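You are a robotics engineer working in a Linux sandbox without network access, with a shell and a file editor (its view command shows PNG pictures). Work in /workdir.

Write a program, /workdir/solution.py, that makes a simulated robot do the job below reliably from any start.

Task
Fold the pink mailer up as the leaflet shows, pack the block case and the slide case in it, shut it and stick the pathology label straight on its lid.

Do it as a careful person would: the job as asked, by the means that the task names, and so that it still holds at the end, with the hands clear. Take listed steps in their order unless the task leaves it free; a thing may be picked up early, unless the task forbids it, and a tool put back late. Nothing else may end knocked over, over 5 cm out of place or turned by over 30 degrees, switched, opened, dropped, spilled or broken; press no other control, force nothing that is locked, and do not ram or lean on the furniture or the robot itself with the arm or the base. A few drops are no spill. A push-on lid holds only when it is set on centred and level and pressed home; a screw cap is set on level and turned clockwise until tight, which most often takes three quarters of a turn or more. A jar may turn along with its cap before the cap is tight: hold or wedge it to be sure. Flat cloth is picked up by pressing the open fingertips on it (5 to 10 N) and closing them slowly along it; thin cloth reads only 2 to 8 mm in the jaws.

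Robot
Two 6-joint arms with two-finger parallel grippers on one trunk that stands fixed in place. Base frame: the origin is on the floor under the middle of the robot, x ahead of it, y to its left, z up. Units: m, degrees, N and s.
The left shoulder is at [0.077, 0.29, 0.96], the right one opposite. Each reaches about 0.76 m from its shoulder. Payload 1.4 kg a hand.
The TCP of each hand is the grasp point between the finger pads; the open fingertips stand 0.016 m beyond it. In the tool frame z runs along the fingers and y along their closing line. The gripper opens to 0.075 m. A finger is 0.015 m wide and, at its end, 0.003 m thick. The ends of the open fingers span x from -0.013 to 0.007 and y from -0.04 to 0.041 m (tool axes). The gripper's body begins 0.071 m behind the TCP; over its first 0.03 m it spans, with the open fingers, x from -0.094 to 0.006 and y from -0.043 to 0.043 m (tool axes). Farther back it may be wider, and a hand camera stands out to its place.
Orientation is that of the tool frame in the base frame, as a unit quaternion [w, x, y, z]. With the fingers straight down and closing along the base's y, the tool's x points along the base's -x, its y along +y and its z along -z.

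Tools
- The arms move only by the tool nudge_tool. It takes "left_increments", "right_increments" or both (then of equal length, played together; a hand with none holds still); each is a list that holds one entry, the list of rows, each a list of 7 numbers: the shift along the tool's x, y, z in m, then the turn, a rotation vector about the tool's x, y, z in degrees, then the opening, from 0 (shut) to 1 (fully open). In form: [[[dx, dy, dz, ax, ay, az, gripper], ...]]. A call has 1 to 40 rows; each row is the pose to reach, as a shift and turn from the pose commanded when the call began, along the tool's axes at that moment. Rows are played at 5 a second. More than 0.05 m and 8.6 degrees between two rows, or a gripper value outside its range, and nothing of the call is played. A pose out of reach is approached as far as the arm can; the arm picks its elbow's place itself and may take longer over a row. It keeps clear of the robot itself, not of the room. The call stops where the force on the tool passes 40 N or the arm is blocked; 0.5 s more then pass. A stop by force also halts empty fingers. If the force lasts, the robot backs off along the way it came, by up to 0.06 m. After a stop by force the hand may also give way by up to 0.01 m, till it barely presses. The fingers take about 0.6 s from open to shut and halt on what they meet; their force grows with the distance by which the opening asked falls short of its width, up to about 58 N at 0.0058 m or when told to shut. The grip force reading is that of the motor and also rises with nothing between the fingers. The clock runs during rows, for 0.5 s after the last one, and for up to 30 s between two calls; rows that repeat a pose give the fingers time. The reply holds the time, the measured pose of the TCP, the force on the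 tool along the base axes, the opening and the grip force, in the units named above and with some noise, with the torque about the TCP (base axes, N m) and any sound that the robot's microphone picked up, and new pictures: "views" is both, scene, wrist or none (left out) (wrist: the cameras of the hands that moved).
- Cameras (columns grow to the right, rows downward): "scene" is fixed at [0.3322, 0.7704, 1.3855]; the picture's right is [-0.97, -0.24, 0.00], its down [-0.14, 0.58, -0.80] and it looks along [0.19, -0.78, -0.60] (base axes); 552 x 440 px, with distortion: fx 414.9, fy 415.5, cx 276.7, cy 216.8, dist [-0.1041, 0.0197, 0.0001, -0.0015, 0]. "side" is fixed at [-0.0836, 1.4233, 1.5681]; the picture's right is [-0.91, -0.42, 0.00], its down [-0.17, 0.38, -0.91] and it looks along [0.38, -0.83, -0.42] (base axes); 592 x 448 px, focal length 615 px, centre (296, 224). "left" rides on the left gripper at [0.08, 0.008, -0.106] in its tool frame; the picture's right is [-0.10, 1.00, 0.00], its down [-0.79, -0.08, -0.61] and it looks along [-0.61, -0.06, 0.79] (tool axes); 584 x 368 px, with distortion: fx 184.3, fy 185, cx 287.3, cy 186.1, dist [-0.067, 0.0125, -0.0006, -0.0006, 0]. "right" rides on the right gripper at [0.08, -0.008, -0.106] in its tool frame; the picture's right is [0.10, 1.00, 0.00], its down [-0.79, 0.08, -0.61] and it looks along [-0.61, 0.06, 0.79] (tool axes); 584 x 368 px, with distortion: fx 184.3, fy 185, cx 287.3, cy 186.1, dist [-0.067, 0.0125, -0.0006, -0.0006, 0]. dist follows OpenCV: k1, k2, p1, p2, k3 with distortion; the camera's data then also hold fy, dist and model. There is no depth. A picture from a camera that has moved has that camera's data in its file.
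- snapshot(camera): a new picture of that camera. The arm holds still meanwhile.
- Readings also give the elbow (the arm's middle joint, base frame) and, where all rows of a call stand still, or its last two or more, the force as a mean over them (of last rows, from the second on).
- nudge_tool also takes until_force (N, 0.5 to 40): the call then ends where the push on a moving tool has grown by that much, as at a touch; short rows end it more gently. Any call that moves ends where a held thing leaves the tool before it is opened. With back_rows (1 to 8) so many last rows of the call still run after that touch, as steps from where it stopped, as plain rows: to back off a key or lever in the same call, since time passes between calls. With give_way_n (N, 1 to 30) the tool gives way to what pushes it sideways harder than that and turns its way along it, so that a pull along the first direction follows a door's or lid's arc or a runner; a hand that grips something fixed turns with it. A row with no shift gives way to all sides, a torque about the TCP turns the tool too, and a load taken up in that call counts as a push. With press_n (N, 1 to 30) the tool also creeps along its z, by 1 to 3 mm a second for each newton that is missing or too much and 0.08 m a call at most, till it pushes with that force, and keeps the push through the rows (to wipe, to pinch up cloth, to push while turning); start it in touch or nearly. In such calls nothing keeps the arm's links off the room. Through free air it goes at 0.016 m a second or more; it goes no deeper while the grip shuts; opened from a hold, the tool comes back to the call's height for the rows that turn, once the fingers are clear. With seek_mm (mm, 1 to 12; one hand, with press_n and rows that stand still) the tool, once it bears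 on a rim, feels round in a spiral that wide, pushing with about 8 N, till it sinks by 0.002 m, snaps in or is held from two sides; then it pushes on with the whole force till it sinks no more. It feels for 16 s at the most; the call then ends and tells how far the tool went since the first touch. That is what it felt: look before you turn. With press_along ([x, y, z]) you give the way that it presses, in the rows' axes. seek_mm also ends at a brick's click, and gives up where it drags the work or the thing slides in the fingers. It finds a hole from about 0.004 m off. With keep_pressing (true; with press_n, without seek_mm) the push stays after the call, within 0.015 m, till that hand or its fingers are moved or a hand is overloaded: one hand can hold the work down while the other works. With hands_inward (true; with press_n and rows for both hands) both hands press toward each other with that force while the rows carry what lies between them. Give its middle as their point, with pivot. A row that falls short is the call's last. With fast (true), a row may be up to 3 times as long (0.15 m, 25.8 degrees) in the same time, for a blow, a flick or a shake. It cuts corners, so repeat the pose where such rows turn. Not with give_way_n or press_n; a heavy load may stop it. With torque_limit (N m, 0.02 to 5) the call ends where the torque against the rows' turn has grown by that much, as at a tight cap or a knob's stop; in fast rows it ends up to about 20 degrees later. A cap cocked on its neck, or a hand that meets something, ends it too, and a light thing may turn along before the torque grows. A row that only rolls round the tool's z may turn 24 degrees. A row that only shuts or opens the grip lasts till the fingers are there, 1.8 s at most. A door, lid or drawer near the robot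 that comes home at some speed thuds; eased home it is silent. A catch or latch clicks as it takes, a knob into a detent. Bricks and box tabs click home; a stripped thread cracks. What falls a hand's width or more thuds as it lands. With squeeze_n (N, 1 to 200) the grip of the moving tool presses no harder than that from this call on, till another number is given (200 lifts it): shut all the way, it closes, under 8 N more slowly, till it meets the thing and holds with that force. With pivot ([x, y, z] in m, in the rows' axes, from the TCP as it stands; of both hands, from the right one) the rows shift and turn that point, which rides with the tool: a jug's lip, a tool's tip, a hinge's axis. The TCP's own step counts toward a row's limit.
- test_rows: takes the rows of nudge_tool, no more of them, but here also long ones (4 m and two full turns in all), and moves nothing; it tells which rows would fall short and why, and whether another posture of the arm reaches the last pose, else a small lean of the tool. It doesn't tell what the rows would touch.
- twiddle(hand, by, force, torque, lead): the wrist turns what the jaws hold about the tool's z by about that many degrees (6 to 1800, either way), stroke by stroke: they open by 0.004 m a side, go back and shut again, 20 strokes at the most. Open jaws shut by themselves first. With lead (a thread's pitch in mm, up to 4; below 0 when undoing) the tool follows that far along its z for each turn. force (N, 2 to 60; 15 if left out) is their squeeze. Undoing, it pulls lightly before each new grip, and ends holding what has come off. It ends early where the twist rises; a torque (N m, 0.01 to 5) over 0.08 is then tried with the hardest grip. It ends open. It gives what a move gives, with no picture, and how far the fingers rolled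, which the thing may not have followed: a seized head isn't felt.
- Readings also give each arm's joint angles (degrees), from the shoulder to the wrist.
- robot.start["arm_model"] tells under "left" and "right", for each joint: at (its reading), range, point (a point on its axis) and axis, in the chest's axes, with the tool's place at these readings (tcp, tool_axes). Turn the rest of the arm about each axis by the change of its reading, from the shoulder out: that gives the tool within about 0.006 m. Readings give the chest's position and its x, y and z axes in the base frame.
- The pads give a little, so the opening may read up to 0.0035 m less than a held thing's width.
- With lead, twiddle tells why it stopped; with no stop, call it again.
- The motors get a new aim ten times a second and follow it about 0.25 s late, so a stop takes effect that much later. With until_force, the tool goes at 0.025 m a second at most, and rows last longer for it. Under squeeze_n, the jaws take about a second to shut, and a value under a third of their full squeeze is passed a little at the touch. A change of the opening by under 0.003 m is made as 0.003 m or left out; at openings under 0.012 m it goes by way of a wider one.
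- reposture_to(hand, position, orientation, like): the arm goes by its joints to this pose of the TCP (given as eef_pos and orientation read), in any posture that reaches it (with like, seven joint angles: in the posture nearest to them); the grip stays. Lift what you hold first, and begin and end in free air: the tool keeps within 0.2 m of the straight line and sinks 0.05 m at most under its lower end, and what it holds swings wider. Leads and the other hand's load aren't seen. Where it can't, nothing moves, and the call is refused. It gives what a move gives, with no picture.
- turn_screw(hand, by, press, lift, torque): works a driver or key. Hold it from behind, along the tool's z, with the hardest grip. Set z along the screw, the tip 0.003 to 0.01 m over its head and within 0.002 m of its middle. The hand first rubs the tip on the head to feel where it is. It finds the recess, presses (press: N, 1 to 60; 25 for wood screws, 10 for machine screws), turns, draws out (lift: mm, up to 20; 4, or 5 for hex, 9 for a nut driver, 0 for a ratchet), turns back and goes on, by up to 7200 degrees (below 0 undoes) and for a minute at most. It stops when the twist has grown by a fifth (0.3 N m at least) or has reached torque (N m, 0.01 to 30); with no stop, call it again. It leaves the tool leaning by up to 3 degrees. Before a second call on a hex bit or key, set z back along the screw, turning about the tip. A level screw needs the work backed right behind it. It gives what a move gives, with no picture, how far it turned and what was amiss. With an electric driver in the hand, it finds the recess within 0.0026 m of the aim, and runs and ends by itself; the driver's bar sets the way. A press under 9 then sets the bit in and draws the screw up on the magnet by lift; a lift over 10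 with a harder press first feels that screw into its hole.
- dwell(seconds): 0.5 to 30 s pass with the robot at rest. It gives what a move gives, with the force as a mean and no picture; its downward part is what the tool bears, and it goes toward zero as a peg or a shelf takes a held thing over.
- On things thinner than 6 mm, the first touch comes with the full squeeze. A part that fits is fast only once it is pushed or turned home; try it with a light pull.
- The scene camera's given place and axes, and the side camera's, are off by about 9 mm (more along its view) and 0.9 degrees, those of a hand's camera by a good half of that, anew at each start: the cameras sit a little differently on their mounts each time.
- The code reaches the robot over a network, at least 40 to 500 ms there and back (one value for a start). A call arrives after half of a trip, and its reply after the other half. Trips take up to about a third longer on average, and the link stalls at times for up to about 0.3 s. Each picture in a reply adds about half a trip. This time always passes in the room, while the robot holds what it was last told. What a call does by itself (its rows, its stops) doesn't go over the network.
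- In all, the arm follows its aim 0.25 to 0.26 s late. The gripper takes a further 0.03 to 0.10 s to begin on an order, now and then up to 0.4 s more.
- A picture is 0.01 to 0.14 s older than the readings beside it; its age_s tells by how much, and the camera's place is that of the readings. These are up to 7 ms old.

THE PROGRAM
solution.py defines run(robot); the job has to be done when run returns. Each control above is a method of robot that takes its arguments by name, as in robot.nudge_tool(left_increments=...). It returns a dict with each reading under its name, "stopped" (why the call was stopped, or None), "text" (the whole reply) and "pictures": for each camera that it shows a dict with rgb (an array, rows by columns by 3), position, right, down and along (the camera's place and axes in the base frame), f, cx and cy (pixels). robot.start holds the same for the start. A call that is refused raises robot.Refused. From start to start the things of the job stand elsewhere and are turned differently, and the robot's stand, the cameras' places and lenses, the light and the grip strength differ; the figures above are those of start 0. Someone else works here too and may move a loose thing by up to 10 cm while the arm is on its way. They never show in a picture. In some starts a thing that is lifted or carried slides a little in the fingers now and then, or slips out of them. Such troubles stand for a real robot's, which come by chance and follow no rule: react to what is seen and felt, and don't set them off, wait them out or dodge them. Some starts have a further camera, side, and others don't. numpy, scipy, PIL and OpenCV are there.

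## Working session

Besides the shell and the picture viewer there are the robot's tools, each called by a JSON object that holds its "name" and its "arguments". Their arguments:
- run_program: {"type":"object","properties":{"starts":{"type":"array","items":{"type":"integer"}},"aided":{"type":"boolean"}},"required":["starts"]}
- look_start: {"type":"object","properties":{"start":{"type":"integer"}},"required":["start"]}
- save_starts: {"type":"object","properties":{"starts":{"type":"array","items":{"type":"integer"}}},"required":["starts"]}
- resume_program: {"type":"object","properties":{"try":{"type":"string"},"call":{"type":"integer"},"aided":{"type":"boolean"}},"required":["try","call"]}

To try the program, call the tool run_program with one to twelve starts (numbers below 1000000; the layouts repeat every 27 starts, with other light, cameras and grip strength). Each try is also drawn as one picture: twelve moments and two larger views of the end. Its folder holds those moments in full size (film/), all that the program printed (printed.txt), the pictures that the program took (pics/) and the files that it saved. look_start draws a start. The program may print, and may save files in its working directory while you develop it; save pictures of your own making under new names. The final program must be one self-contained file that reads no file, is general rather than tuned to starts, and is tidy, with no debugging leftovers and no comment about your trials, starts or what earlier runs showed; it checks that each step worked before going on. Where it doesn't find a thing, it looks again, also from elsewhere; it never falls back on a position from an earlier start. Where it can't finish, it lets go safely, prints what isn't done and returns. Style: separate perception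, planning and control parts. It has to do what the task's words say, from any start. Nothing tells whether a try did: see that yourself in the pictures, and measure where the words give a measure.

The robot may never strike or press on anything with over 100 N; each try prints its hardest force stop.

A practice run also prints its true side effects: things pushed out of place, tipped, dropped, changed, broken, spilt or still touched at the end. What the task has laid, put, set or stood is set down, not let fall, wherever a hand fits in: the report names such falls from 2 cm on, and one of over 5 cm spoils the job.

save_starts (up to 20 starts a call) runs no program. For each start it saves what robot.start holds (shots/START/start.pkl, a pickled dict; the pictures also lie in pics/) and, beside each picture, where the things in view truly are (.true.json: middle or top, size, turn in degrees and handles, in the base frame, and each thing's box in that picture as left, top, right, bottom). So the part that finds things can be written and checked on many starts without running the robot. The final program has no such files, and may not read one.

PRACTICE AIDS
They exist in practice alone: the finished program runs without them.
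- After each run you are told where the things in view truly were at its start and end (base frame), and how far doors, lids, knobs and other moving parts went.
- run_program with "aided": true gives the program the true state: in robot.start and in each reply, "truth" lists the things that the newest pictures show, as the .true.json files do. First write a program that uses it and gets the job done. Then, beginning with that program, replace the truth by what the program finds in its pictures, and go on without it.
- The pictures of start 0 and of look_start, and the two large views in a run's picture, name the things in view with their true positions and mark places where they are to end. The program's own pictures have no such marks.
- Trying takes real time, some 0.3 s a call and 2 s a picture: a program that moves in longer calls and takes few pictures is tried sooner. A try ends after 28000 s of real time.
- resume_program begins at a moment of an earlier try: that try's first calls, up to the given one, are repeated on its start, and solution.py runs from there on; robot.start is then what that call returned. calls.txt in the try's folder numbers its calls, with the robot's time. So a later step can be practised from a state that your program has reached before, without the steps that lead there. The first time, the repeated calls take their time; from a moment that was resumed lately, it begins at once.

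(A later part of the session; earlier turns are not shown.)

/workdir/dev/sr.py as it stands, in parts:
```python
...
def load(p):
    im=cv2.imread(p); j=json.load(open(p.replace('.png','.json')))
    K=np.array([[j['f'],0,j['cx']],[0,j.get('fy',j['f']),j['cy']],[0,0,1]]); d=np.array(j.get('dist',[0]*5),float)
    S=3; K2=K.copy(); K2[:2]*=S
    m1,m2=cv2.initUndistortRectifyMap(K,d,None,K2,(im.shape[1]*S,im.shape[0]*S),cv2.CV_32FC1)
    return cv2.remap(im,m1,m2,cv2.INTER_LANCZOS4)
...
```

```bash
cd /workdir; cat src/a_geom.py src/b_kin.py
```

```text
"""Fold a mailer, pack two cases in it, shut it and label it.

Lengths are in mm and angles in degrees; metres occur only where the robot is spoken to.
The mailer's frame has x to its right, y toward its lid and z up from the table.
"""
from collections import namedtuple
from itertools import product

import cv2
import numpy as np
from scipy.ndimage import map_coordinates
from scipy.optimize import least_squares
from scipy.spatial import cKDTree
from scipy.spatial.transform import Rotation

# ----------------------------------------------------------------------------------------------
# Geometry
# ----------------------------------------------------------------------------------------------

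X, Y, Z = np.eye(3)


class Failure(Exception):
    """A step could not be done."""


def sin(angle):
    return np.sin(np.radians(angle))


def cos(angle):
    return np.cos(np.radians(angle))


def unit(vector):
    return vector / np.maximum(np.linalg.norm(vector, axis=-1, keepdims=True), 1e-9)


def wrap(angle, period=360):
    return (angle + period / 2) % period - period / 2


def turn(axis, angle):
    """Rotation matrix about a unit axis."""
    x, y, z = axis
    cross = np.array([[0, -z, y], [z, 0, -x], [-y, x, 0]])
    return np.eye(3) + sin(angle) * cross + (1 - cos(angle)) * cross @ cross


def pose(rotation=np.eye(3), position=(0, 0, 0)):
    matrix = np.eye(4)
    matrix[:3, :3], matrix[:3, 3] = rotation, position
    return matrix


def inverse(matrix):
    return pose(matrix[:3, :3].T, -matrix[:3, :3].T @ matrix[:3, 3])


def apply(matrix, points):
    return np.asarray(points, float) @ matrix[:3, :3].T + matrix[:3, 3]


def shifted(matrix, shift):
    return pose(matrix[:3, :3], matrix[:3, 3] + shift)


def to_twist(matrix):
    return np.r_[matrix[:3, 3], Rotation.from_matrix(matrix[:3, :3]).as_rotvec(degrees=True)]


def from_twist(twist):
    return pose(turn(unit(np.asarray(twist[3:], float)), np.linalg.norm(twist[3:])), twist[:3])


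def blend(start, end, share):
    return start @ from_twist(to_twist(inverse(start) @ end) * share)


def apart(first, second):
    """Distance and angle between two poses."""
    twist = to_twist(inverse(first) @ second)
    return np.linalg.norm(twist[:3]), np.linalg.norm(twist[3:])


def flat_pose(x, y, yaw, z):
    return pose(turn(Z, yaw), (x, y, z))


def yaw_of(matrix):
    return np.degrees(np.arctan2(matrix[1, 0], matrix[0, 0]))


def outline_distance(outline, points):
    """Distance in the plane from points to a polygon, negative inside it."""
    edges = np.roll(outline, -1, 0) - outline
    offsets = points[:, None] - outline
    along = np.clip((offsets * edges).sum(2) / (edges ** 2).sum(1), 0, 1)
    distance = np.linalg.norm(offsets - along[..., None] * edges, axis=2).min(1)
    spans = (offsets[..., 1] >= 0) != (offsets[..., 1] >= edges[:, 1])
    left = (edges[:, 0] * offsets[..., 1] > edges[:, 1] * offsets[..., 0]) == (edges[:, 1] > 0)
    return np.where((spans & left).sum(1) % 2, -distance, distance)


# ----------------------------------------------------------------------------------------------
# The mailer
# ----------------------------------------------------------------------------------------------

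CARD = 3.0
HALF_CARD = CARD / 2
SIDES = {'right': 1, 'left': -1}
Panel = namedtuple('Panel', 'parent hinge outward outline')


def build_panels():
    """Every panel as it lies in the flat blank, parents first."""
    panels = {}

    def add(name, parent, hinge, outward, outline, flip=(1, 1)):
        panels[name] = Panel(parent, np.r_[np.multiply(hinge, flip), HALF_CARD],
                             np.r_[np.multiply(outward, flip), 0], np.multiply(outline, flip) * 1.0)

    def both_halves(half):
        return half + [(-x, y) for x, y in reversed(half)]

    add('floor', None, (0, 0), (0, 1), both_halves([(83.3, -51.5), (83.3, 51.5)]))
    add('front', 'floor', (0, -51.5), (0, -1),
        both_halves([(80, -51.5), (80, -114.5), (10.5, -114.5), (8.5, -108.5), (3.5, -105)]))
    add('back', 'floor', (0, 51.5), (0, 1), both_halves([(80, 51.5), (80, 114.5)]))
    add('lid', 'back', (0, 114.5), (0, 1), both_halves([(72.3, 114.5), (72.3, 214)]))
    add('tuck', 'lid', (0, 214), (0, 1),
        both_halves([(68.3, 214), (68.3, 250), (66, 259), (58, 267.5), (48, 270.3)]))
    for side, sign in SIDES.items():
        for wall, flip in (('front', -1), ('back', 1)):
            add(f'{side} {wall} ear', wall, (80, 83), (1, 0),
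                [(80, 54.5), (124, 54.5), (128.3, 58), (128.3, 95.5), (104, 111), (80, 111.5)],
                (sign, flip))
        add(f'{side} outer', 'floor', (83.3, 0), (1, 0),
            [(83.3, -52), (146.3, -52), (146.3, 52), (83.3, 52)], (sign, 1))
        add(f'{side} top', f'{side} outer', (146.3, 0), (1, 0),
            [(146.3, -48.8), (153.1, -48.8), (153.1, 48.8), (146.3, 48.8)], (sign, 1))
        add(f'{side} inner', f'{side} top', (153.1, 0), (1, 0),
            [(153.1, -48.8), (215, -45.5), (215, 45.5), (153.1, 48.8)], (sign, 1))
        add(f'{side} wing', 'lid', (72.3, 170), (1, 0),
            [(72.3, 117), (80, 118.5), (92, 123.5), (103, 131), (116, 145), (126.5, 160),
             (126.5, 187.5), (72.3, 206.4)], (sign, 1))
    return panels


PANELS = build_panels()
CREASES = [name for name in PANELS if name != 'floor']


class Mailer:
    """Where the mailer stands and how far each crease is folded."""

    def __init__(self, place, angles=None):
        self.place = place
        self.angles = dict(angles or dict.fromkeys(CREASES, 0.0))

    def folded(self, angles):
        return Mailer(self.place, {**self.angles, **angles})

    def frames(self):
        """For each panel, the pose that takes it from the flat blank to the base frame."""
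        frames = {'floor': self.place}
        for name in CREASES:
            parent, hinge, (x, y, _), _ = PANELS[name]
            rotation = turn((y, -x, 0), self.angles[name])
            frames[name] = frames[parent] @ pose(rotation, hinge - rotation @ hinge)
        return frames

    def point(self, name, x, y, z=HALF_CARD):
        """A point given in the flat blank, where it now is."""
        return apply(self.frames()[name], (x, y, z))

    def distance(self, points, skip=()):
        """The least distance from some points to the card."""
        least = np.inf
        for name, frame in self.frames().items():
            if name in skip:
                continue
            outline = PANELS[name].outline
            local = apply(inverse(frame), points) - (0, 0, HALF_CARD)
            beside = np.maximum(outline.min(0) - local[:, :2], local[:, :2] - outline.max(0))
            local = local[np.maximum(beside.max(1), abs(local[:, 2])) < min(least, 40)]
            if len(local):
                beside = np.maximum(outline_distance(outline, local[:, :2]), 0)
                least = min(least, np.hypot(beside, local[:, 2]).min())
        return min(least - HALF_CARD, 40)


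# ----------------------------------------------------------------------------------------------
# The arms
# ----------------------------------------------------------------------------------------------

HANDS = ('left', 'right')
OTHER = {'left': 'right', 'right': 'left'}
DOWN = np.diag([-1.0, 1, -1])
JOINT_RANGE = np.array([[-148, 173], [-88, 118], [22, 175], [-88, 88], [2, 178], [-118, 118]])
JOINT_PLAY = np.array([0.37, 1.2, 0.8, 0.75, 0.68, 0.73])
JOINT_STIFFNESS = np.array([80, 80, 80, 10, 10, 10]) * 1000.0
UPPER_ARM, FOREARM, WRIST_LINK = np.array([0, 0, 264]), np.array([245, 0, 60]), np.array([0, 0, -74])
WRIST_TO_TCP = np.array([44, 0, 166.4])
STROKE = 75.0
TIP = np.array([1.5, 0, 16])
FINGER_Z = np.array([-60, -54, -48, -36, -24, -12, 0, 16])
FINGER_BACK = np.array([-94, -90, -74, -52, -40, -28, -16, -4])
FINGER_THICKNESS = np.array([25, 23, 21, 15, 11, 7, 4, 2.5])


def shoulder(hand):
    return np.array([60, -300 * SIDES[hand], 960])


def links(hand, joints):
    """The elbow, the two wrist joints and the tool's rotation."""
    sign = -SIDES[hand]
    swing = turn(Z, -sign * joints[0])
    pitch = swing @ turn(Y, joints[1] + joints[2] + joints[3] - 180)
    elbow = shoulder(hand) + swing @ (20 * X + turn(Y, joints[1]) @ UPPER_ARM)
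    wrist = elbow + swing @ turn(Y, joints[1] + joints[2] - 90) @ FOREARM
    rotation = pitch @ turn(X, sign * (joints[4] - 90)) @ turn(Z, sign * joints[5]) @ DOWN
    return elbow, wrist, wrist + pitch @ WRIST_LINK, rotation


def forward(hand, joints):
    _, _, wrist, rotation = links(hand, joints)
    return pose(rotation, wrist + rotation @ WRIST_TO_TCP)


def solve(hand, tool):
    """The joint angles for a pose of the tool, or None beyond the arm's length."""
    sign = -SIDES[hand]
    wrist = apply(tool, -WRIST_TO_TCP) - shoulder(hand)
    swing = np.degrees(np.arctan2(wrist[1], wrist[0]))
    back = turn(Z, -swing)
    rest = back @ tool[:3, :3] @ DOWN
    pitch, tilt, roll = np.degrees([np.arctan2(rest[0, 2], rest[2, 2]),
                                    -np.arcsin(np.clip(rest[1, 2], -1, 1)),
                                    np.arctan2(rest[1, 0], rest[1, 1])])
    x, _, z = back @ wrist - 20 * X - turn(Y, pitch) @ WRIST_LINK
    upper, fore = np.linalg.norm(UPPER_ARM), np.linalg.norm(FOREARM)
    cosine = (x * x + z * z - upper ** 2 - fore ** 2) / (2 * upper * fore)
    if abs(cosine) > 1:
        return None
    bend = np.arccos(cosine)
    lift = np.degrees(np.arctan2(x, z) - np.arctan2(fore * np.sin(bend), upper + fore * cosine))
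    elbow = np.degrees(bend + np.arctan2(FOREARM[2], FOREARM[0]))
    return np.array([-sign * swing, lift, elbow, pitch + 180 - lift - elbow,
                     90 + sign * tilt, sign * roll])


def joint_room(hand, tool):
    """How many degrees the joint nearest to its limit has left."""
    joints = solve(hand, tool)
    if joints is None:
        return -90.0
    return min((joints - JOINT_RANGE[:, 0]).min(), (JOINT_RANGE[:, 1] - joints).min())


def tip_jacobian(hand, joints):
    """The fingertips' shift for each radian of each joint."""
    tip = apply(forward(hand, joints), TIP)
    steps = [apply(forward(hand, joints + 0.01 * row), TIP) - tip for row in np.eye(6)]
    return np.array(steps).T / np.radians(0.01)


def finger_cloud():
    points = []
    for z in np.arange(16, -60, -5.0):
        back, thickness = np.interp(z, FINGER_Z, FINGER_BACK), np.interp(z, FINGER_Z, FINGER_THICKNESS)
        for x in np.linspace(back, 7, int((7 - back) / 7) + 2):
            points += [(x, 0, z), (x, thickness, z)]
    return np.array(points)


def body_cloud():
    palm = [(x, y, z) for x in np.linspace(-95, 8, 12) for y in np.linspace(-44, 44, 10)
            for z in (-60, -74, -88, -101) if z == -60 or abs(y) == 44 or x in (-95, 8)]
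    wrist = [(-44 + 32 * cos(a), 32 * sin(a), z) for a in range(0, 360, 30) for z in range(-110, -200, -14)]
    camera = [(x, y, z) for x in (68, 81, 94) for y in (-22, -8, 8, 22) for z in (-92, -110, -128)]
    stalk = [(x, 0, -125) for x in range(-10, 68, 10)]
    return np.array(palm + wrist + camera + stalk, float)


FINGER_CLOUD, BODY_CLOUD = finger_cloud(), body_cloud()


def hand_cloud(gap):
    """Points on the hand's surface in the tool frame, with the jaws that far apart."""
    finger = FINGER_CLOUD + (0, gap / 2, 0)
    return np.vstack([finger, finger * (1, -1, 1), BODY_CLOUD])


def arm_spheres(hand, tool):
    """Centres and radii of spheres that stand for the forearm, the wrist and its motor."""
    joints = solve(hand, tool)
    _, pitch, yaw, _ = links(hand, joints)
    swing = turn(Z, SIDES[hand] * joints[0])
    forearm = pose(swing @ turn(Y, joints[1] + joints[2] - 90), pitch)
    wrist = pose(swing @ turn(Y, joints[1:4].sum() - 180), yaw)
    return (np.vstack([apply(forearm, np.linspace((-180, 0, 28), (23, 0, -5), 7)),
                       apply(wrist, [(66, 0, -17), (73, 0, 8), (-10, 0, -5), (-10, 0, 30)])]),
            np.array([46] * 7 + [31] * 4))


def arms_apart(tools):
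    """The room left before the robot would hold one arm off the other."""
    (left, radii), (right, _) = (arm_spheres(hand, tools[hand]) for hand in HANDS)
    return (np.linalg.norm(left[:, None] - right, axis=2) - radii[:, None] - radii).min()


def yielding(hand, joints, force):
    """How far the joints give way when the fingertips exert a force."""
    return np.degrees(tip_jacobian(hand, joints).T @ force / JOINT_STIFFNESS)
```

```bash
cd /workdir; cat src/c_ctl.py src/e_plan.py
```

```text
# ----------------------------------------------------------------------------------------------
# Control
# ----------------------------------------------------------------------------------------------

# A place on a path: the tool's true pose, the gap of the jaws, the force that the tips are to
# exert, and the mm per row or the number of rows in which to get there. None keeps what was.
Way = namedtuple('Way', 'tool gap force step rows', defaults=(None, None, None, 20.0, None))
NO_FORCE = np.zeros(3)


def read_tool(reply, hand):
    w, x, y, z = reply[f'{hand}_orientation']
    return pose(Rotation.from_quat([x, y, z, w]).as_matrix(), np.multiply(reply[f'{hand}_eef_pos'], 1000))


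class Arm:
    """One arm's readings, its last orders and what is known of its errors."""

    def __init__(self, hand, reply):
        self.hand = hand
        self.offsets = np.zeros(6)
        self.read(reply)
        self.restart(read_tool(reply, hand))
        self.gap = self.width

    def read(self, reply):
        self.joints = solve(self.hand, read_tool(reply, self.hand))
        self.width = reply[f'{self.hand}_grip_width'] * 1000

    def restart(self, command):
        self.command, self.goal, self.force, self.lead = command, self.tool, NO_FORCE, np.zeros(6)

    @property
    def tool(self):
        return forward(self.hand, self.joints + self.offsets)

    def expand(self, ways):
        """One (tool, gap, force) for each row."""
        rows, (tool, gap, force) = [], (self.goal, self.gap, self.force)
        for way in ways:
            end = [old if new is None else new for old, new in zip((tool, gap, force), way)]
            distance, angle = apart(tool, end[0])
            count = way.rows or max(1, int(np.ceil(max(distance / way.step, angle / 7))))
            for share in np.arange(1, count + 1) / count:
                rows.append((blend(tool, end[0], share), gap + (end[1] - gap) * share,
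                             force + (end[2] - force) * share))
            tool, gap, force = end
        return rows

    def commands(self, rows):
        """The poses to order so that the soft, sticking joints follow the rows."""
        if self.force.any():
            joints, lead = solve(self.hand, self.goal) - self.offsets, self.lead
        else:
            joints = self.joints
            lead = np.clip(solve(self.hand, self.command) - joints, -JOINT_PLAY, JOINT_PLAY)
        commands = []
        for tool, gap, force in rows:
            if joint_room(self.hand, tool) < -6:
                raise Failure(f'a pose is out of the {self.hand} arm\'s reach')
            true = solve(self.hand, tool)
            lead = np.clip(lead + 10 * (true - self.offsets - joints), -JOINT_PLAY, JOINT_PLAY)
            joints = true - self.offsets
            aim = joints + lead
            if force.any():
                aim = aim + yielding(self.hand, true, force)
            commands.append((forward(self.hand, np.clip(aim, *(JOINT_RANGE + (0.5, -0.5)).T)), gap))
        (self.goal, self.gap, self.force), self.lead = rows[-1], lead
        return commands


class Arms(dict):
    """Moves both arms along paths."""

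    def __init__(self, robot):
        super().__init__({hand: Arm(hand, robot.start) for hand in HANDS})
        self.robot = robot
        self.heard = ''

    def take(self, reply):
        for arm in self.values():
            arm.read(reply)
        self.heard += reply['text']
        return reply

    def move(self, hold=1, options=None, **paths):
        plans = {hand: self[hand].expand(ways) for hand, ways in paths.items()}
        count = max(map(len, plans.values())) + hold
        plans = {hand: self[hand].commands(rows + rows[-1:] * (count - len(rows)))
                 for hand, rows in plans.items()}
        rows = {hand: [] for hand in plans}
        last = {hand: self[hand].command for hand in plans}
        for index in range(count):
            steps = [apart(last[hand], plans[hand][index][0]) for hand in plans]
            parts = int(max(max(distance / 48, angle / 8.4) for distance, angle in steps)) + 1
            for hand in plans:
                tool, gap = plans[hand][index]
                rows[hand] += [(blend(last[hand], tool, (part + 1) / parts), gap) for part in range(parts)]
                last[hand] = tool
        for first in range(0, len(rows[hand]), 40):
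            self.play({hand: rows[hand][first:first + 40] for hand in rows}, options or {})

    def play(self, rows, options):
        increments = {}
        for hand, poses in rows.items():
            start = inverse(self[hand].command)
            increments[f'{hand}_increments'] = [[
                [*map(float, to_twist(start @ tool) / (1000, 1000, 1000, 1, 1, 1)),
                 float(np.clip(gap / STROKE, 0, 1))] for tool, gap in poses]]
            self[hand].command = poses[-1][0]
        reply = self.take(self.robot.nudge_tool(**increments, **options))
        if reply['stopped'] or 'out of reach' in reply['text']:
            raise Failure(f'a move was cut short: {reply["stopped"] or "out of reach"}')

    def settle(self, *hands, within=1.0):
        """Repeat the goal until the readings agree with it."""
        for _ in range(3):
            off = [hand for hand in hands if
                   np.linalg.norm(apply(self[hand].tool, TIP) - apply(self[hand].goal, TIP)) > within]
            if not off:
                break
            self.move(**{hand: [Way()] for hand in off})

    def wait(self, seconds):
        self.take(self.robot.dwell(seconds=seconds))


# ----------------------------------------------------------------------------------------------
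# Planning
# ----------------------------------------------------------------------------------------------

UPRIGHT = np.array([[0, -1, 0], [-1, 0, 0], [0, 0, -1.0]])
PARK = {hand: pose(DOWN, (310, -340 * SIDES[hand], 930)) for hand in HANDS}
TRUNK_FRONT = 115
FLAT_HELD = ('floor', 'left outer', 'right outer')
SHANK = np.tile(FINGER_CLOUD[:, 2] < 2, 2)
LIFT_TILT = 12
LIFT_GAP = 42.0
CREASE_MOMENT = 1.45


def aim(back=0.0, right=0.0, spin=0.0):
    """A tool rotation in the mailer's frame: fingers down and closing along x, then spun about
    the vertical, then pointed toward the lid and toward the right by so many degrees."""
    return turn(Y, -right) @ turn(X, back) @ turn(Z, spin) @ UPRIGHT


def reaching(rotation, point, with_point=TIP):
    """The tool's pose that brings a point of the tool to a point in space."""
    return pose(rotation, point - rotation @ with_point)


def backed_off(tool, distance):
    return shifted(tool, -distance * tool[:3, 2])


def pad_corner(rotation, facing, gap):
    """The lowest corner of the pad that faces a given way, in the tool frame."""
    x = np.clip(1.5 - 40 * rotation[2, 0], -4, 7)
    return np.array([x, -np.sign(rotation[:, 1] @ facing) * gap / 2, TIP[2]])


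def crease_moment(name):
    """The moment in N mm that it takes to fold a crease."""
    _, _, (x, y, _), outline = PANELS[name]
    return CREASE_MOMENT * np.ptp(outline @ (y, -x))


class Swing:
    """The way of a fingertip that folds a flap lying on the table about its crease.

    With open jaws the outer finger's pad works, with shut jaws the leading face."""

    def __init__(self, mailer, name, edge, rotation, gap):
        self.mailer, self.name, self.gap = mailer, name, gap
        self.rotation = mailer.place[:3, :3] @ rotation
        self.outward = mailer.place[:3, :3] @ PANELS[name].outward
        self.corner = pad_corner(self.rotation, -self.outward, gap or -2 * FINGER_THICKNESS[-1])
        self.length = (np.r_[edge, 0] - PANELS[name].hinge) @ PANELS[name].outward
        self.foot = apply(mailer.place, (*edge, 0)) - self.length * self.outward
        self.moment = crease_moment(name)

    def tool(self, out, up):
        return reaching(self.rotation, self.foot + out * self.outward + up * Z, self.corner)

    def tip(self, tool):
        """How far out from the crease, and how high, the fingertip stands."""
        offset = apply(tool, self.corner) - self.foot
        return offset @ self.outward, offset[2]

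    def way(self, radius, angle, inward=0.0, load=1.0, step=6.0):
        """The tip on the flap's underside, folding it and pushing toward the crease."""
        along, across = cos(angle) * self.outward + sin(angle) * Z, cos(angle) * Z - sin(angle) * self.outward
        tool = self.tool(radius * cos(angle) + HALF_CARD * sin(angle),
                         HALF_CARD + radius * sin(angle) - HALF_CARD * cos(angle))
        return Way(tool, force=load * self.moment / radius * across - inward * along, step=step)

    def stance(self, hand, radius, angle, inward=0.0):
        way = self.way(radius, angle, inward)
        return Stance(hand, way.tool, self.gap, way.force), self.mailer.folded({self.name: angle})


def pinch_grasp(x, y, heading, flip):
    """A grasp on the card in the flat blank: the tips at (x, y), the fingers pointing along
    heading (degrees from x); flip chooses on which face the tool's y stands."""
    along, normal = np.array([cos(heading), sin(heading), 0]), flip * Z
    return reaching(np.array([np.cross(normal, along), normal, along]).T, (x, y, HALF_CARD))


class Stance:
    """A hand's pose, with what is needed to judge the room around it."""

    def __init__(self, hand, tool, gap=0.0, force=NO_FORCE):
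        self.hand, self.tool, self.gap, self.force = hand, tool, gap, force
        self.joint_room = joint_room(hand, tool)
        if self.joint_room < -6:
            return
        joints = solve(hand, tool)
        self.command = forward(hand, joints + yielding(hand, joints, force)) if force.any() else tool
        self.joint_room = min(self.joint_room, joint_room(hand, self.command))
        self.cloud = apply(tool, hand_cloud(gap))
        self.centres, self.radii = arm_spheres(hand, tool)

    def room_beside(self, other):
        if min(self.joint_room, other.joint_room) < -6:
            return -50.0
        room = arms_apart({self.hand: self.command, other.hand: other.command}) - 6
        if apart(self.tool, other.tool)[0] > 450:
            return room
        for first, second in ((self, other), (other, self)):
            tree = cKDTree(first.cloud)
            room = min(room, (tree.query(second.centres)[0] - second.radii).min())
        return min(room, tree.query(self.cloud, distance_upper_bound=60)[0].min() - 8, 50)


class Planner:
    """Judges poses and finds ways through free air."""

    def __init__(self, arms):
        self.arms = arms
        self.obstacles = []

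    def stance(self, hand):
        arm = self.arms[hand]
        return Stance(hand, arm.goal, arm.gap, arm.force)

    def room(self, stance, mailer, other=None, touching=None):
        """The least room around a hand, in mm. The fingers may touch the panels named."""
        if stance.joint_room < -6:
            return stance.joint_room - 20
        cloud, fingers = stance.cloud, 2 * len(FINGER_CLOUD)
        rooms = [3 * stance.joint_room, np.maximum(cloud[:, 0] - TRUNK_FRONT, cloud[:, 2] - 990).min(),
                 mailer.distance(stance.centres[-6:]) - 20]
        if touching is None:
            rooms += [cloud[:, 2].min() - mailer.place[2, 3], mailer.distance(cloud)]
        else:
            rooms += [cloud[fingers:, 2].min() - mailer.place[2, 3], mailer.distance(cloud[fingers:]),
                      2 * mailer.distance(cloud[:fingers][SHANK], touching) + 3]
        for place, half_size in self.obstacles:
            rooms.append((abs(apply(inverse(place), cloud)) - half_size).max(1).min())
        rooms.append(stance.room_beside(other or self.stance(OTHER[stance.hand])))
        self.why = np.round(rooms)
        return min(rooms)

    def choose(self, options, trial, enough=14):
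        """The first option with room enough in all that trial yields for it, else the roomiest."""
        best = (-np.inf, None)
        for option in options:
            least = np.inf
            for index, room in enumerate(trial(*option)):
                if room < least: why = index, self.why
                least = min(least, room)
                if least <= best[0]:
                    break
            else:
                best = (least, option, why)
            if best[0] >= enough:
                break
        print('   choose %.0f' % best[0], [o for o in best[1] if not hasattr(o, 'tool')], best[2])
        if best[0] < 0:
            raise Failure('there is no room for the hands')
        return best[1]

    def joint_line(self, hand, start, end):
        first, last = solve(hand, start), solve(hand, end)
        count = int(max(apart(start, end)[0] / 35, abs(last - first).max() / 6.5)) + 1
        return [forward(hand, first + (last - first) * (step + 1) / count) for step in range(count)]

    def route(self, hand, goal, gap, mailer):
        """Ways from where the hand is to a goal, around whatever stands between."""
        arm = self.arms[hand]
        if joint_room(hand, goal) < -6:
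            raise Failure(f'a place is out of the {hand} arm\'s reach')
        wide = max(gap, arm.gap)

        def raised(tool, rise):
            for back in (0, 30, 60, 100):
                above = shifted(tool, rise * Z + back * unit((shoulder(hand) - tool[:3, 3]) * (1, 1, 0)))
                if joint_room(hand, above) > 0:
                    return [above]
            return []

        detours = [[]] + [raised(arm.goal, first) + middle + raised(goal, second)
                          for middle in ([], [PARK[hand]])
                          for first, second in ((40, 40), (0, 90), (90, 0), (90, 90), (160, 160))]
        other = self.stance(OTHER[hand])

        def room_at(tool):
            return self.room(Stance(hand, tool, wide), mailer, other)

        enough = min(14, room_at(arm.goal) - 1, room_at(goal) - 1)
        best = (-np.inf, None)
        for detour in detours:
            stops = [arm.goal, *detour, goal]
            tools = [tool for a, b in zip(stops, stops[1:]) for tool in self.joint_line(hand, a, b)]
            room = min(map(room_at, tools))
            if room > best[0]:
                best = (room, tools)
            if room >= enough:
                break
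        if best[0] < min(enough, 2):
            raise Failure(f'no free way for the {hand} hand')
        return [Way(tool, gap, NO_FORCE, rows=1) for tool in best[1]]
```

```bash
cd /workdir; cat src/f_job.py src/h.py dev/m1.py dev/fake.py
```

```text
# ----------------------------------------------------------------------------------------------
# The job
# ----------------------------------------------------------------------------------------------


class Job:
    def __init__(self, robot):
        self.arms = Arms(robot)
        self.planner = Planner(self.arms)
        self.mailer = None

    def look(self):
        self.mailer = self.arms.robot.mailer()

    def turned(self, rotation):
        return self.mailer.place[:3, :3] @ rotation

    def travel(self, hand, goal, gap, then=()):
        self.arms.move(**{hand: self.planner.route(hand, goal, gap, self.mailer) + [*then]})

    def park(self, hand):
        self.travel(hand, PARK[hand], self.arms[hand].gap)

    def hold_down(self, hand, spots, force, works):
        """Press the mailer on the table with shut fingers, clear of the work of the other hand.

        works gives, for each of its options, the other hand's stances with the mailer's shapes and
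        the panels touched. Returns the option that leaves room."""
        def pressing(spot, back, inward, spin):
            rotation = self.turned(aim(back, -SIDES[hand] * inward, SIDES[hand] * spin))
            return Stance(hand, reaching(rotation, apply(self.mailer.place, (*spot, CARD))), 0.0, -force * Z)

        def trial(option, *posture):
            holder = pressing(*posture)
            for worker, mailer, touched in works[option]:
                yield self.planner.room(worker, mailer, holder, touched)
                yield self.planner.room(holder, mailer, worker, FLAT_HELD)

        option, *posture = self.planner.choose(
            product(works, spots, (0, 15, -15), (30, 42, 18), (0, 45, 90)), trial)
        holder, arm = pressing(*posture), self.arms[hand]
        if arm.force.any():
            if apart(arm.goal, holder.tool) < (6, 6):
                return option
            self.let_up(hand)
        self.travel(hand, shifted(holder.tool, 18 * Z), 0.0,
                    then=[Way(holder.tool, step=7), Way(force=holder.force, rows=3)])
        return option

    def let_up(self, hand):
        self.arms.move(hold=0, **{hand: [Way(force=NO_FORCE, rows=2), Way(shifted(self.arms[hand].goal, 25 * Z))]})

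    def slide(self, target, spots, force=4.0):
        """Drag the flat blank under the shut fingers of both hands."""
        start = self.mailer.place

        def tools(share):
            place = blend(start, target, share)
            return {hand: reaching(turn(Z, -90) @ aim(20, -SIDES[hand] * 20), apply(place, (*spots[hand], CARD)))
                    for hand in HANDS}

        for hand, tool in tools(0).items():
            self.travel(hand, shifted(tool, 25 * Z), 0.0)
        self.arms.move(**{hand: [Way(tool, step=7), Way(force=-force * Z, rows=2)] for hand, tool in tools(0).items()})
        show(self, 'pressed', *HANDS)
        count = int(max(apart(tools(0)[hand], tools(1)[hand])[0] for hand in HANDS) / 8) + 2
        paths = {hand: [] for hand in HANDS}
        for step in range(count):
            before, after = tools(step / count), tools((step + 1) / count)
            for hand in HANDS:
                drag = 0.6 * unit(after[hand][:3, 3] - before[hand][:3, 3])
                paths[hand].append(Way(after[hand], force=force * (drag - Z), rows=1))
        self.arms.move(**paths)
        show(self, 'slid', *HANDS)
        self.arms.move(**{hand: [Way(self.arms[hand].tool, force=-force * Z, rows=1), Way(force=NO_FORCE, rows=2),
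                                 Way(shifted(self.arms[hand].tool, 30 * Z))] for hand in HANDS})

    def raise_flap(self, hand, name, edge, rotation, spots, force):
        """Catch a flat flap's edge with a finger's pad, from the table, and bend the flap up."""
        swing = Swing(self.mailer, name, edge, rotation, LIFT_GAP)
        arm, length = self.arms[hand], swing.length
        push = max(3.5, 2.2 * swing.moment / length)
        self.hold_down(OTHER[hand], spots, force, {None: [
            (*swing.stance(hand, *at), (name,)) for at in ((length, 0, push), (length - 8, 52))]})
        self.travel(hand, swing.tool(length + 7, 18), LIFT_GAP,
                    then=[Way(swing.tool(length + 7, 5), step=8), Way(swing.tool(length + 7, -8), step=4)])
        out, table = swing.tip(arm.tool)
        swing.foot = swing.foot + table * Z
        self.arms.move(**{hand: [
            Way(swing.tool(out, 0), force=-Z, rows=1), Way(swing.tool(length - 2, 0), step=3),
            Way(force=-push * swing.outward - 1.5 * Z, rows=3),
            swing.way(length - 2, 2, push)._replace(rows=6),
            swing.way(length - 2, 10, push, step=3), swing.way(length - 2, 20, push, step=4)]})
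        out, up = swing.tip(arm.tool)
        print('   table %.1f r %.1f a %.1f' % (table, np.hypot(out, up) - length, np.degrees(np.arctan2(up, out))))
        self.arms.move(**{hand: [
            swing.way(length - 3, 32, push / 2, step=5), swing.way(length - 10, 52, step=5), Way(rows=2),
            swing.way(length - 4, 30, load=0, step=10), Way(swing.tool(length + 10, 0.4 * length)),
            Way(swing.tool(length + 10, 0.5 * length + 25))]})
        peek(self, hand); show(self, 'raised', hand)

    def push_over(self, hand, name, edge, rotations, spots, force, angle, seconds):
        """Fold a raised flap so far beyond upright that it springs back to about upright."""
        start = self.mailer.angles[name]
        swings = [Swing(self.mailer, name, edge, rotation, 0.0) for rotation in rotations]
        radius = swings[0].length - 14
        swing = self.hold_down(OTHER[hand], spots, force, {swing: [
            (*swing.stance(hand, radius, a), (name,)) for a in (angle, 100, max(start, 60))] for swing in swings})
        outside, low = swing.length * cos(start) + 12, max(radius * sin(start) - 8, 6)
        self.travel(hand, swing.tool(outside, swing.length * sin(start) + 15), 0.0, then=[
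            Way(swing.tool(outside, low), step=10),
            *(swing.way(radius, a) for a in np.linspace(start + 8, angle, 8))])
        peek(self, hand); show(self, 'folded', hand)
        self.arms.wait(seconds)
        back = [swing.way(radius, a, step=10, load=load) for a, load in ((135, 0.6), (105, 0.2), (72, 0))]
        self.arms.move(**{hand: back + [Way(shifted(back[-1].tool, 35 * Z))]})
        peek(self, hand); show(self, 'released', hand)

    def front_wall(self):
        self.raise_flap('right', 'front', (24, -114.5), aim(LIFT_TILT, 0, 90), [(5, 18)], 20)
        checkpoint(self, 'raised')
        self.push_over('right', 'front', (52, -114.5), [aim(25, -10, 90), aim(15, -10, 90)], [(-55, 30)], 20, 155, 6)
# ---------------- development harness ----------------
import pickle, os, copy, signal
def _alarm(*a): raise SystemExit('WATCHDOG')
signal.signal(signal.SIGALRM,_alarm); signal.alarm(240)
np.set_printoptions(precision=1, suppress=True, linewidth=170)
TRUTH_NAME={n:'pink mailer '+{'front':'front wall','back':'back wall','tuck':'tuck flap'}.get(n,n.replace('outer','outer wall').replace('inner','inner wall').replace(' top',' wall top').replace(' wing',' lid wing')) for n in CREASES}
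SHORT={n:{'front':'F','back':'B','lid':'Lid','tuck':'Tk'}.get(n,''.join(w[0] for w in n.split()).upper()) for n in CREASES}
OFF20={'left':[-0.26,0.24,0.19,-0.66,-0.73,-3.51],'right':[-0.32,0.16,0.36,-0.32,-0.59,-1.27]}
class Spy:
    def __init__(s,robot,n=0):
        s.r=robot; s.start=robot.start; s.Refused=robot.Refused; s.n=n; s.truth={}; s.angles=dict.fromkeys(CREASES,0.); s.fresh=set(); s.time=0; s.note(robot.start); s.pics=[]
    def note(s,r):
        s.time=r.get('time',s.time)
        if 'left_ft_force' in r: s.last=r
        if r.get('truth'):
            s.fresh=set()
            for t in r['truth']: s.truth[t['name']]=t
            for n in CREASES:
                for t in r['truth']:
                    if t['name']==TRUTH_NAME[n]: s.angles[n]=t['now']; s.fresh.add(n)
    def __getattr__(s,name):
        f=getattr(s.r,name)
        def call(**k):
            signal.alarm(900); r=f(**k); s.n+=1; s.note(r); signal.alarm(240)
            if s.n>1500: raise SystemExit('TOO MANY CALLS')
            if name!='test_rows':
                for l in r['text'].split('\n'):
                    if l and name!='snapshot' and not l.startswith(('left_','right_','chest','time','left joints','right joints','truth')): print('   >>',s.n,l[:160])
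            return r
        return call
    def mailer(s):
        t=s.truth['pink mailer']; B=flat_pose(t['centre'][0]*1e3,t['centre'][1]*1e3,t['yaw'],740)
        return Mailer(B,s.angles)
    def text(s):
        t=s.truth.get('pink mailer')
        if not t: return ''
        return 'M(%.0f %.0f %.0f|%g t%g) '%(*np.multiply(t['centre'],1e3)-(0,0,740),t['yaw'],t['tilt'])+' '.join('%s=%.0f%s'%(SHORT[n],a,'' if n in s.fresh else '?') for n,a in s.angles.items() if abs(a)>1.5)
def show(job,tag,*hands):
    s=job.arms.robot; Bi=inverse(job.mailer.place); f=lambda v:'['+' '.join('%.1f'%x for x in v)+']'; o=[]
    for h in hands:
        a=job.arms[h]; p=apply(Bi@a.tool,TIP)
        o.append('%s%s e%s F%s w%.1f'%(h[0].upper(),f(p),f(p-apply(Bi@a.goal,TIP)),f(Bi[:3,:3]@s.last[h+'_ft_force']),a.width))
    print(s.n,'%.0fs'%s.time,tag,*o,s.text(),flush=True)
def plain(v): return {"__m":1,"place":v.place,"angles":v.angles} if isinstance(v,Mailer) else v
def unplain(v): return Mailer(v["place"],v["angles"]) if isinstance(v,dict) and "__m" in v else v
def checkpoint(job,name):
    s=job.arms.robot; own=lambda o:{k:plain(v) for k,v in o.__dict__.items() if k not in('arms','eyes','robot','planner')}
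    pickle.dump(dict(n=s.n,arms={h:job.arms[h].__dict__ for h in HANDS},job=own(job),planner=own(job.planner),angles=s.angles,truth=s.truth,eyes=own(job.eyes) if hasattr(job,'eyes') else {}),open(f'ck_{name}.pkl','wb'))
    print(f'== checkpoint {name} call {s.n} {s.time:.0f}s',s.text(),flush=True)
def restore(job,path):
    d=pickle.load(open('/workdir/runs/'+path+'.pkl','rb')); s=job.arms.robot
    s.n=d['n']; s.angles=d['angles']; s.truth=d['truth']
    for o,k in((job,'job'),(job.planner,'planner'),(getattr(job,'eyes',None),'eyes')):
        if o is not None: o.__dict__.update({a:unplain(b) for a,b in d[k].items()})
    for h in HANDS:
        job.arms[h].__dict__.update(d['arms'][h])
        if 'FAKE' in globals(): FAKE.cmd[h]=job.arms[h].command; FAKE.nudge_tool(**{h+'_increments':[[[0]*6+[job.arms[h].gap/75]]]})
    if 'FAKE' not in globals(): s.note(s.start)

def peek(job,*cams):
    for c in cams or ('scene',): job.arms.robot.snapshot(camera=c)
    job.look()
def run(robot):
    job=Job(Spy(robot)); restore(job,'019_start20/ck_slid')
    job.front_wall(); checkpoint(job,'front')
# kinematic stand-in for the robot: runs solution.py offline to catch planning errors.  fake.py START [ckpt]
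import sys,pickle,json,os,numpy as np
from scipy.spatial.transform import Rotation as R_
os.makedirs('/tmp/fake',exist_ok=True); os.chdir('/tmp/fake')
G={'__name__':'sol'}; exec(compile(open(os.environ.get('SOL','/workdir/solution.py')).read(),'solution.py','exec'),G)
class Fake:
    class Refused(Exception): pass
    def __init__(s,n):
        s.start=pickle.load(open(f'/workdir/shots/{n}/start.pkl','rb')); s.r={k:v for k,v in s.start.items() if k!='pictures'}
        s.start['truth']=json.load(open(f'/workdir/shots/{n}/pics/000_scene.true.json'))['things']; s.r['truth']=[]
        s.cmd={h:G['read_tool'](s.start,h) for h in('left','right')}; s.r['text']=''; s.r['stopped']=None
    def nudge_tool(s,**k):
        n=max(len(v[0]) for a,v in k.items() if 'incre' in a); worst=1e9
        for i in range(n):
            T={h:s.cmd[h]@G['from_twist'](np.array(k[h+'_increments'][0][i][:6])*[1e3,1e3,1e3,1,1,1]) if h+'_increments' in k else s.cmd[h] for h in s.cmd}
            worst=min(worst,G['arms_apart'](T))
        if worst<float(os.environ.get('AP',5)): print('   !! arms apart %.0f'%worst)
        for h in s.cmd:
            if h+'_increments' in k:
                rows=np.array(k[h+'_increments'][0]); assert len(rows)<=40
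                s.cmd[h]=M=s.cmd[h]@G['from_twist'](rows[-1,:6]*[1e3,1e3,1e3,1,1,1])
                arm=ARMS.get(h)
                if arm is not None: M=G['forward'](h,G['solve'](h,arm.goal)-arm.offsets)
                if 1: x,y,z,w=R_.from_matrix(M[:3,:3]).as_quat()
                s.r[h+'_eef_pos']=M[:3,3]/1e3; s.r[h+'_orientation']=[w,x,y,z]; s.r[h+'_grip_width']=max(rows[-1,6]*.075,.002)
        s.r['time']+=len(rows)*.2+.7; return dict(s.r)
    def test_rows(s,**k): return dict(text='')
    def dwell(s,seconds): s.r['time']+=seconds; return dict(s.r)
    def snapshot(s,camera): return dict(text='',stopped=None,pictures={camera:s.start['pictures'].get(camera)})
ARMS={}; init=G['Arm'].__init__
def _init(a,hand,*r): init(a,hand,*r); ARMS[hand]=a
G['Arm'].__init__=_init
f=Fake(int(sys.argv[1]))
if len(sys.argv)>2:
    import __main__; __main__.Arm=G['Arm']
G['FAKE']=f; G['run'](f)
```

View /workdir/v/leaflet.png

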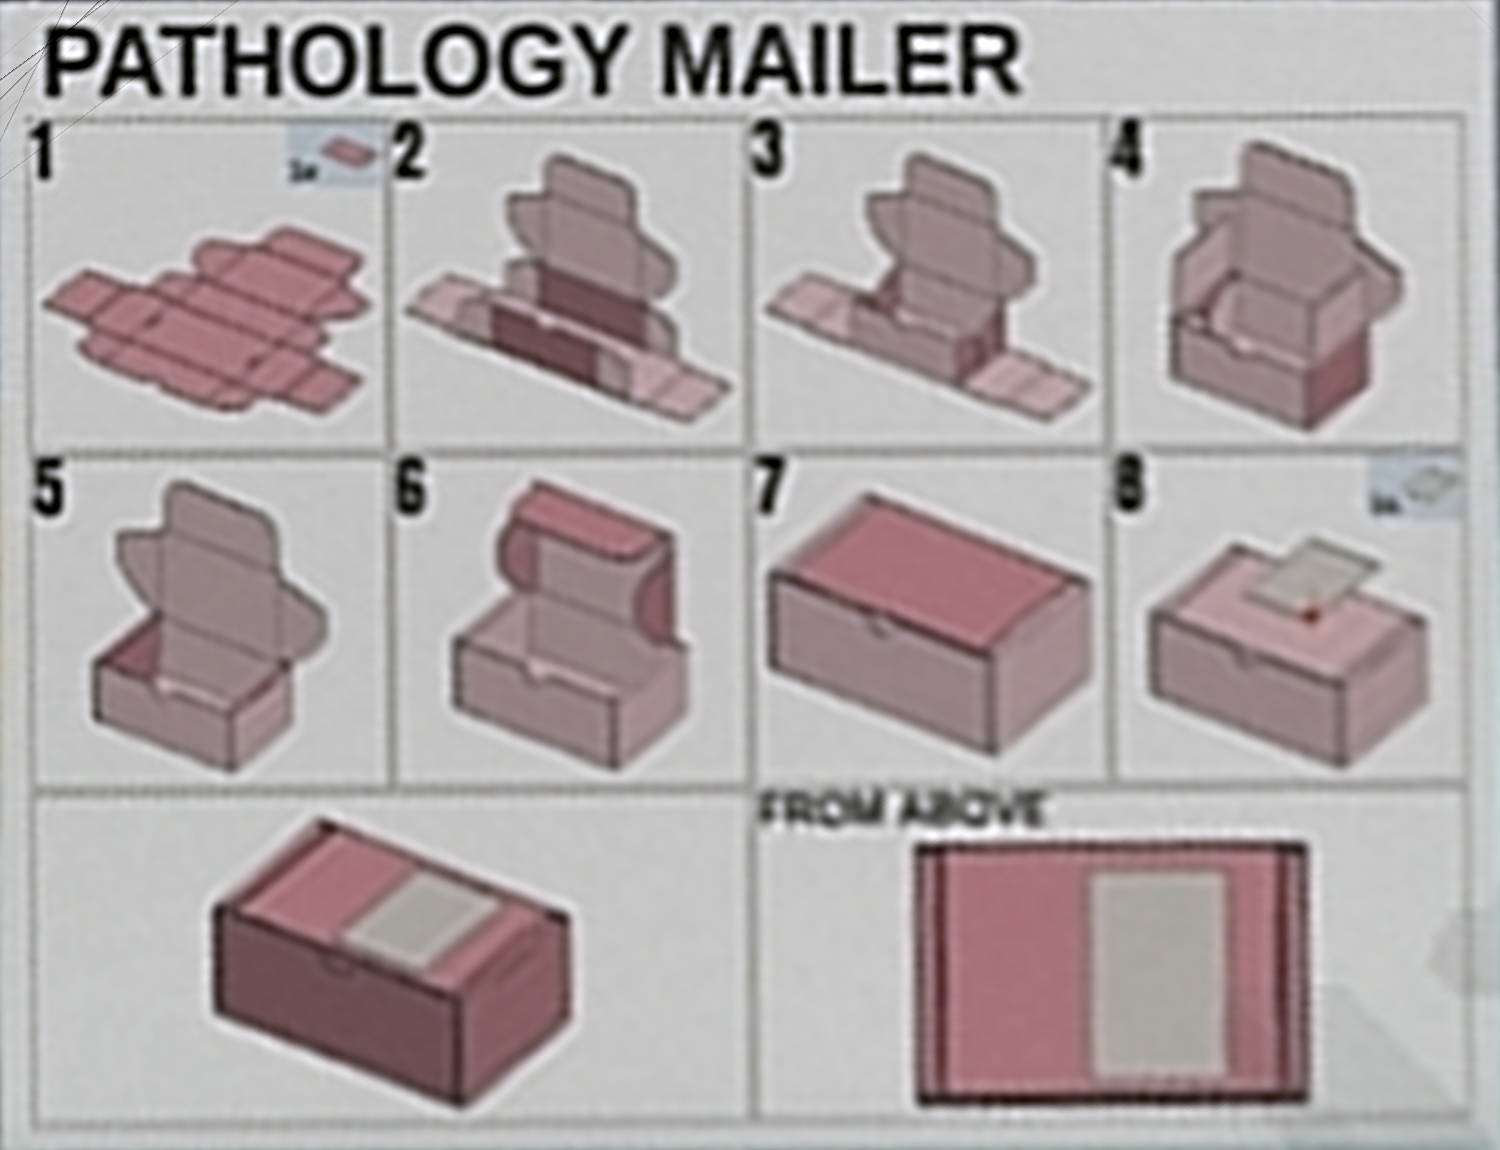

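```bash
cd /workdir; ls shots/20/pics runs | head -60; cat shots/20/pics/000_scene.true.json | python3 -c "
import json,sys
d=json.load(sys.stdin)
for t in d['things']: print({k:v for k,v in t.items() if k not in('box',)})
" | cut -c1-330 | head -40; cat dev/film.py
```

```text
runs:
003_start0
004_start12
004_start20
004_start47
005_start20
006_start20
007_start20
008_start20
009_start20
010_start20
011_start20
012_start20
013_start20
014_start20
015_start20
016_start20
017_start20
018_start20
019_start20
020_start20
021_start20
022_start20
023_start20
024_start20
025_start20
026_start20
027_start20
028_start20
029_start20

shots/20/pics:
000_left.json
000_left.png
000_left.true.json
000_right.json
000_right.png
000_right.true.json
000_scene.json
000_scene.png
000_scene.true.json
000_side.json
000_side.png
000_side.true.json
{'name': 'pink mailer', 'centre': [0.389, 0.033, 0.741], 'size': [0.166, 0.103, 0.003], 'yaw': -87.0, 'tilt': 0, 'foot_top_z': [0.74, 0.743]}
{'name': 'block case', 'centre': [0.563, -0.236, 0.758], 'size': [0.072, 0.046, 0.02], 'yaw': -87.0, 'tilt': 0, 'foot_top_z': [0.748, 0.768]}
{'name': 'pink mailer inside', 'top': [0.393, 0.034, 0.743], 'size': [0.122, 0.076], 'yaw': -87.0}
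{'name': 'slide case', 'centre': [0.491, -0.24, 0.757], 'size': [0.084, 0.032, 0.018], 'yaw': -87.0, 'tilt': 0, 'foot_top_z': [0.748, 0.766]}
{'name': 'pathology label', 'centre': [0.664, -0.231, 0.823], 'size': [0.06, 0.085, 0.0], 'yaw': -87.0, 'tilt': 0, 'foot_top_z': [0.822, 0.824]}
{'name': 'pink mailer front wall', 'centre': [0.306, 0.029, 0.741], 'moves': 'turns', 'axis': [-0.05, 1.0, 0.0], 'pivot': [0.338, 0.031, 0.741], 'now': 0.0, 'shut_open': [90.0, 0.0]}
{'name': 'pink mailer left front ear', 'centre': [0.303, 0.132, 0.741], 'handles': [[0.306, 0.149, 0.741]], 'moves': 'turns', 'axis': [1.0, 0.05, 0.0], 'pivot': [0.302, 0.109, 0.741], 'now': -0.0, 'shut_open': [90.0, 0.0]}
{'name': 'pink mailer right front ear', 'centre': [0.312, -0.073, 0.741], 'handles': [[0.317, -0.09, 0.741]], 'moves': 'turns', 'axis': [-1.0, -0.05, 0.0], 'pivot': [0.309, -0.05, 0.741], 'now': -0.0, 'shut_open': [90.0, 0.0]}
{'name': 'pink mailer left outer wall', 'centre': [0.384, 0.148, 0.741], 'moves': 'turns', 'axis': [1.0, 0.05, 0.0], 'pivot': [0.385, 0.117, 0.741], 'now': -0.0, 'shut_open': [90.0, 0.0]}
{'name': 'pink mailer right outer wall', 'centre': [0.395, -0.081, 0.741], 'moves': 'turns', 'axis': [-1.0, -0.05, 0.0], 'pivot': [0.393, -0.05, 0.741], 'now': -0.0, 'shut_open': [90.0, 0.0]}
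{'name': 'pink mailer right inner wall', 'centre': [0.398, -0.15, 0.741], 'handles': [[0.399, -0.174, 0.741]], 'moves': 'turns', 'axis': [-1.0, -0.05, 0.0], 'pivot': [0.396, -0.119, 0.741], 'now': -0.0, 'shut_open': [90.0, 0.0]}
{'name': 'pink mailer left wall top', 'centre': [0.382, 0.183, 0.741], 'moves': 'turns', 'axis': [1.0, 0.05, 0.0], 'pivot': [0.382, 0.18, 0.741], 'now': -0.0, 'shut_open': [90.0, 0.0]}
{'name': 'pink mailer right wall top', 'centre': [0.396, -0.116, 0.741], 'moves': 'turns', 'axis': [-1.0, -0.05, 0.0], 'pivot': [0.396, -0.113, 0.741], 'now': -0.0, 'shut_open': [90.0, 0.0]}
{'name': 'pink mailer back wall', 'centre': [0.472, 0.037, 0.741], 'moves': 'turns', 'axis': [0.05, -1.0, 0.0], 'pivot': [0.44, 0.036, 0.741], 'now': -0.0, 'shut_open': [90.0, 0.0]}
{'name': 'pink mailer left inner wall', 'centre': [0.38, 0.217, 0.741], 'handles': [[0.379, 0.24, 0.741]], 'moves': 'turns', 'axis': [1.0, 0.05, 0.0], 'pivot': [0.382, 0.186, 0.741], 'now': -0.0, 'shut_open': [90.0, 0.0]}
{'name': 'pink mailer left back ear', 'centre': [0.466, 0.14, 0.741], 'handles': [[0.461, 0.156, 0.741]], 'moves': 'turns', 'axis': [1.0, 0.05, 0.0], 'pivot': [0.469, 0.117, 0.741], 'now': 0.0, 'shut_open': [90.0, 0.0]}
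import sys,glob,cv2,numpy as np,os
# film.py [run] pattern... : montage of the run's pictures
run=sorted(glob.glob('runs/*'))[-1]; a=sys.argv[1:]
if a and os.path.isdir('runs/'+a[0]): run='runs/'+a.pop(0)
fs=[f for p in (a or ['pics/*']) for f in sorted(glob.glob(f'{run}/{p}.png' if '/' in p else f'{run}/pics/{p}.png')) if not os.path.basename(f).startswith('000_')]
fs=fs[-12:] if len(fs)>12 else fs; ims=[]
for f in fs:
    im=cv2.imread(f)
    if 'left' in f or 'right' in f: im=im[::-1,::-1].copy()
    im=(255*(im/255.)**.75).astype(np.uint8); s=min(584/im.shape[1],440/im.shape[0]); im=cv2.resize(im,None,fx=s,fy=s,interpolation=cv2.INTER_AREA)
    t=np.zeros((440,584,3),np.uint8); t[:im.shape[0],:im.shape[1]]=im; cv2.putText(t,os.path.basename(f)[:-4],(4,16),0,.55,(0,255,255),2); ims.append(t)
nc=3 if len(ims)>4 else 2
while len(ims)%nc: ims.append(ims[0]*0)
rows=[np.hstack(ims[i:i+nc]) for i in range(0,len(ims),nc)]; rows=[r[:np.nonzero(r.any((1,2)))[0].max()+1] for r in rows]
cv2.imwrite('v/a.png',np.vstack(rows)); print(run,len(fs))
```

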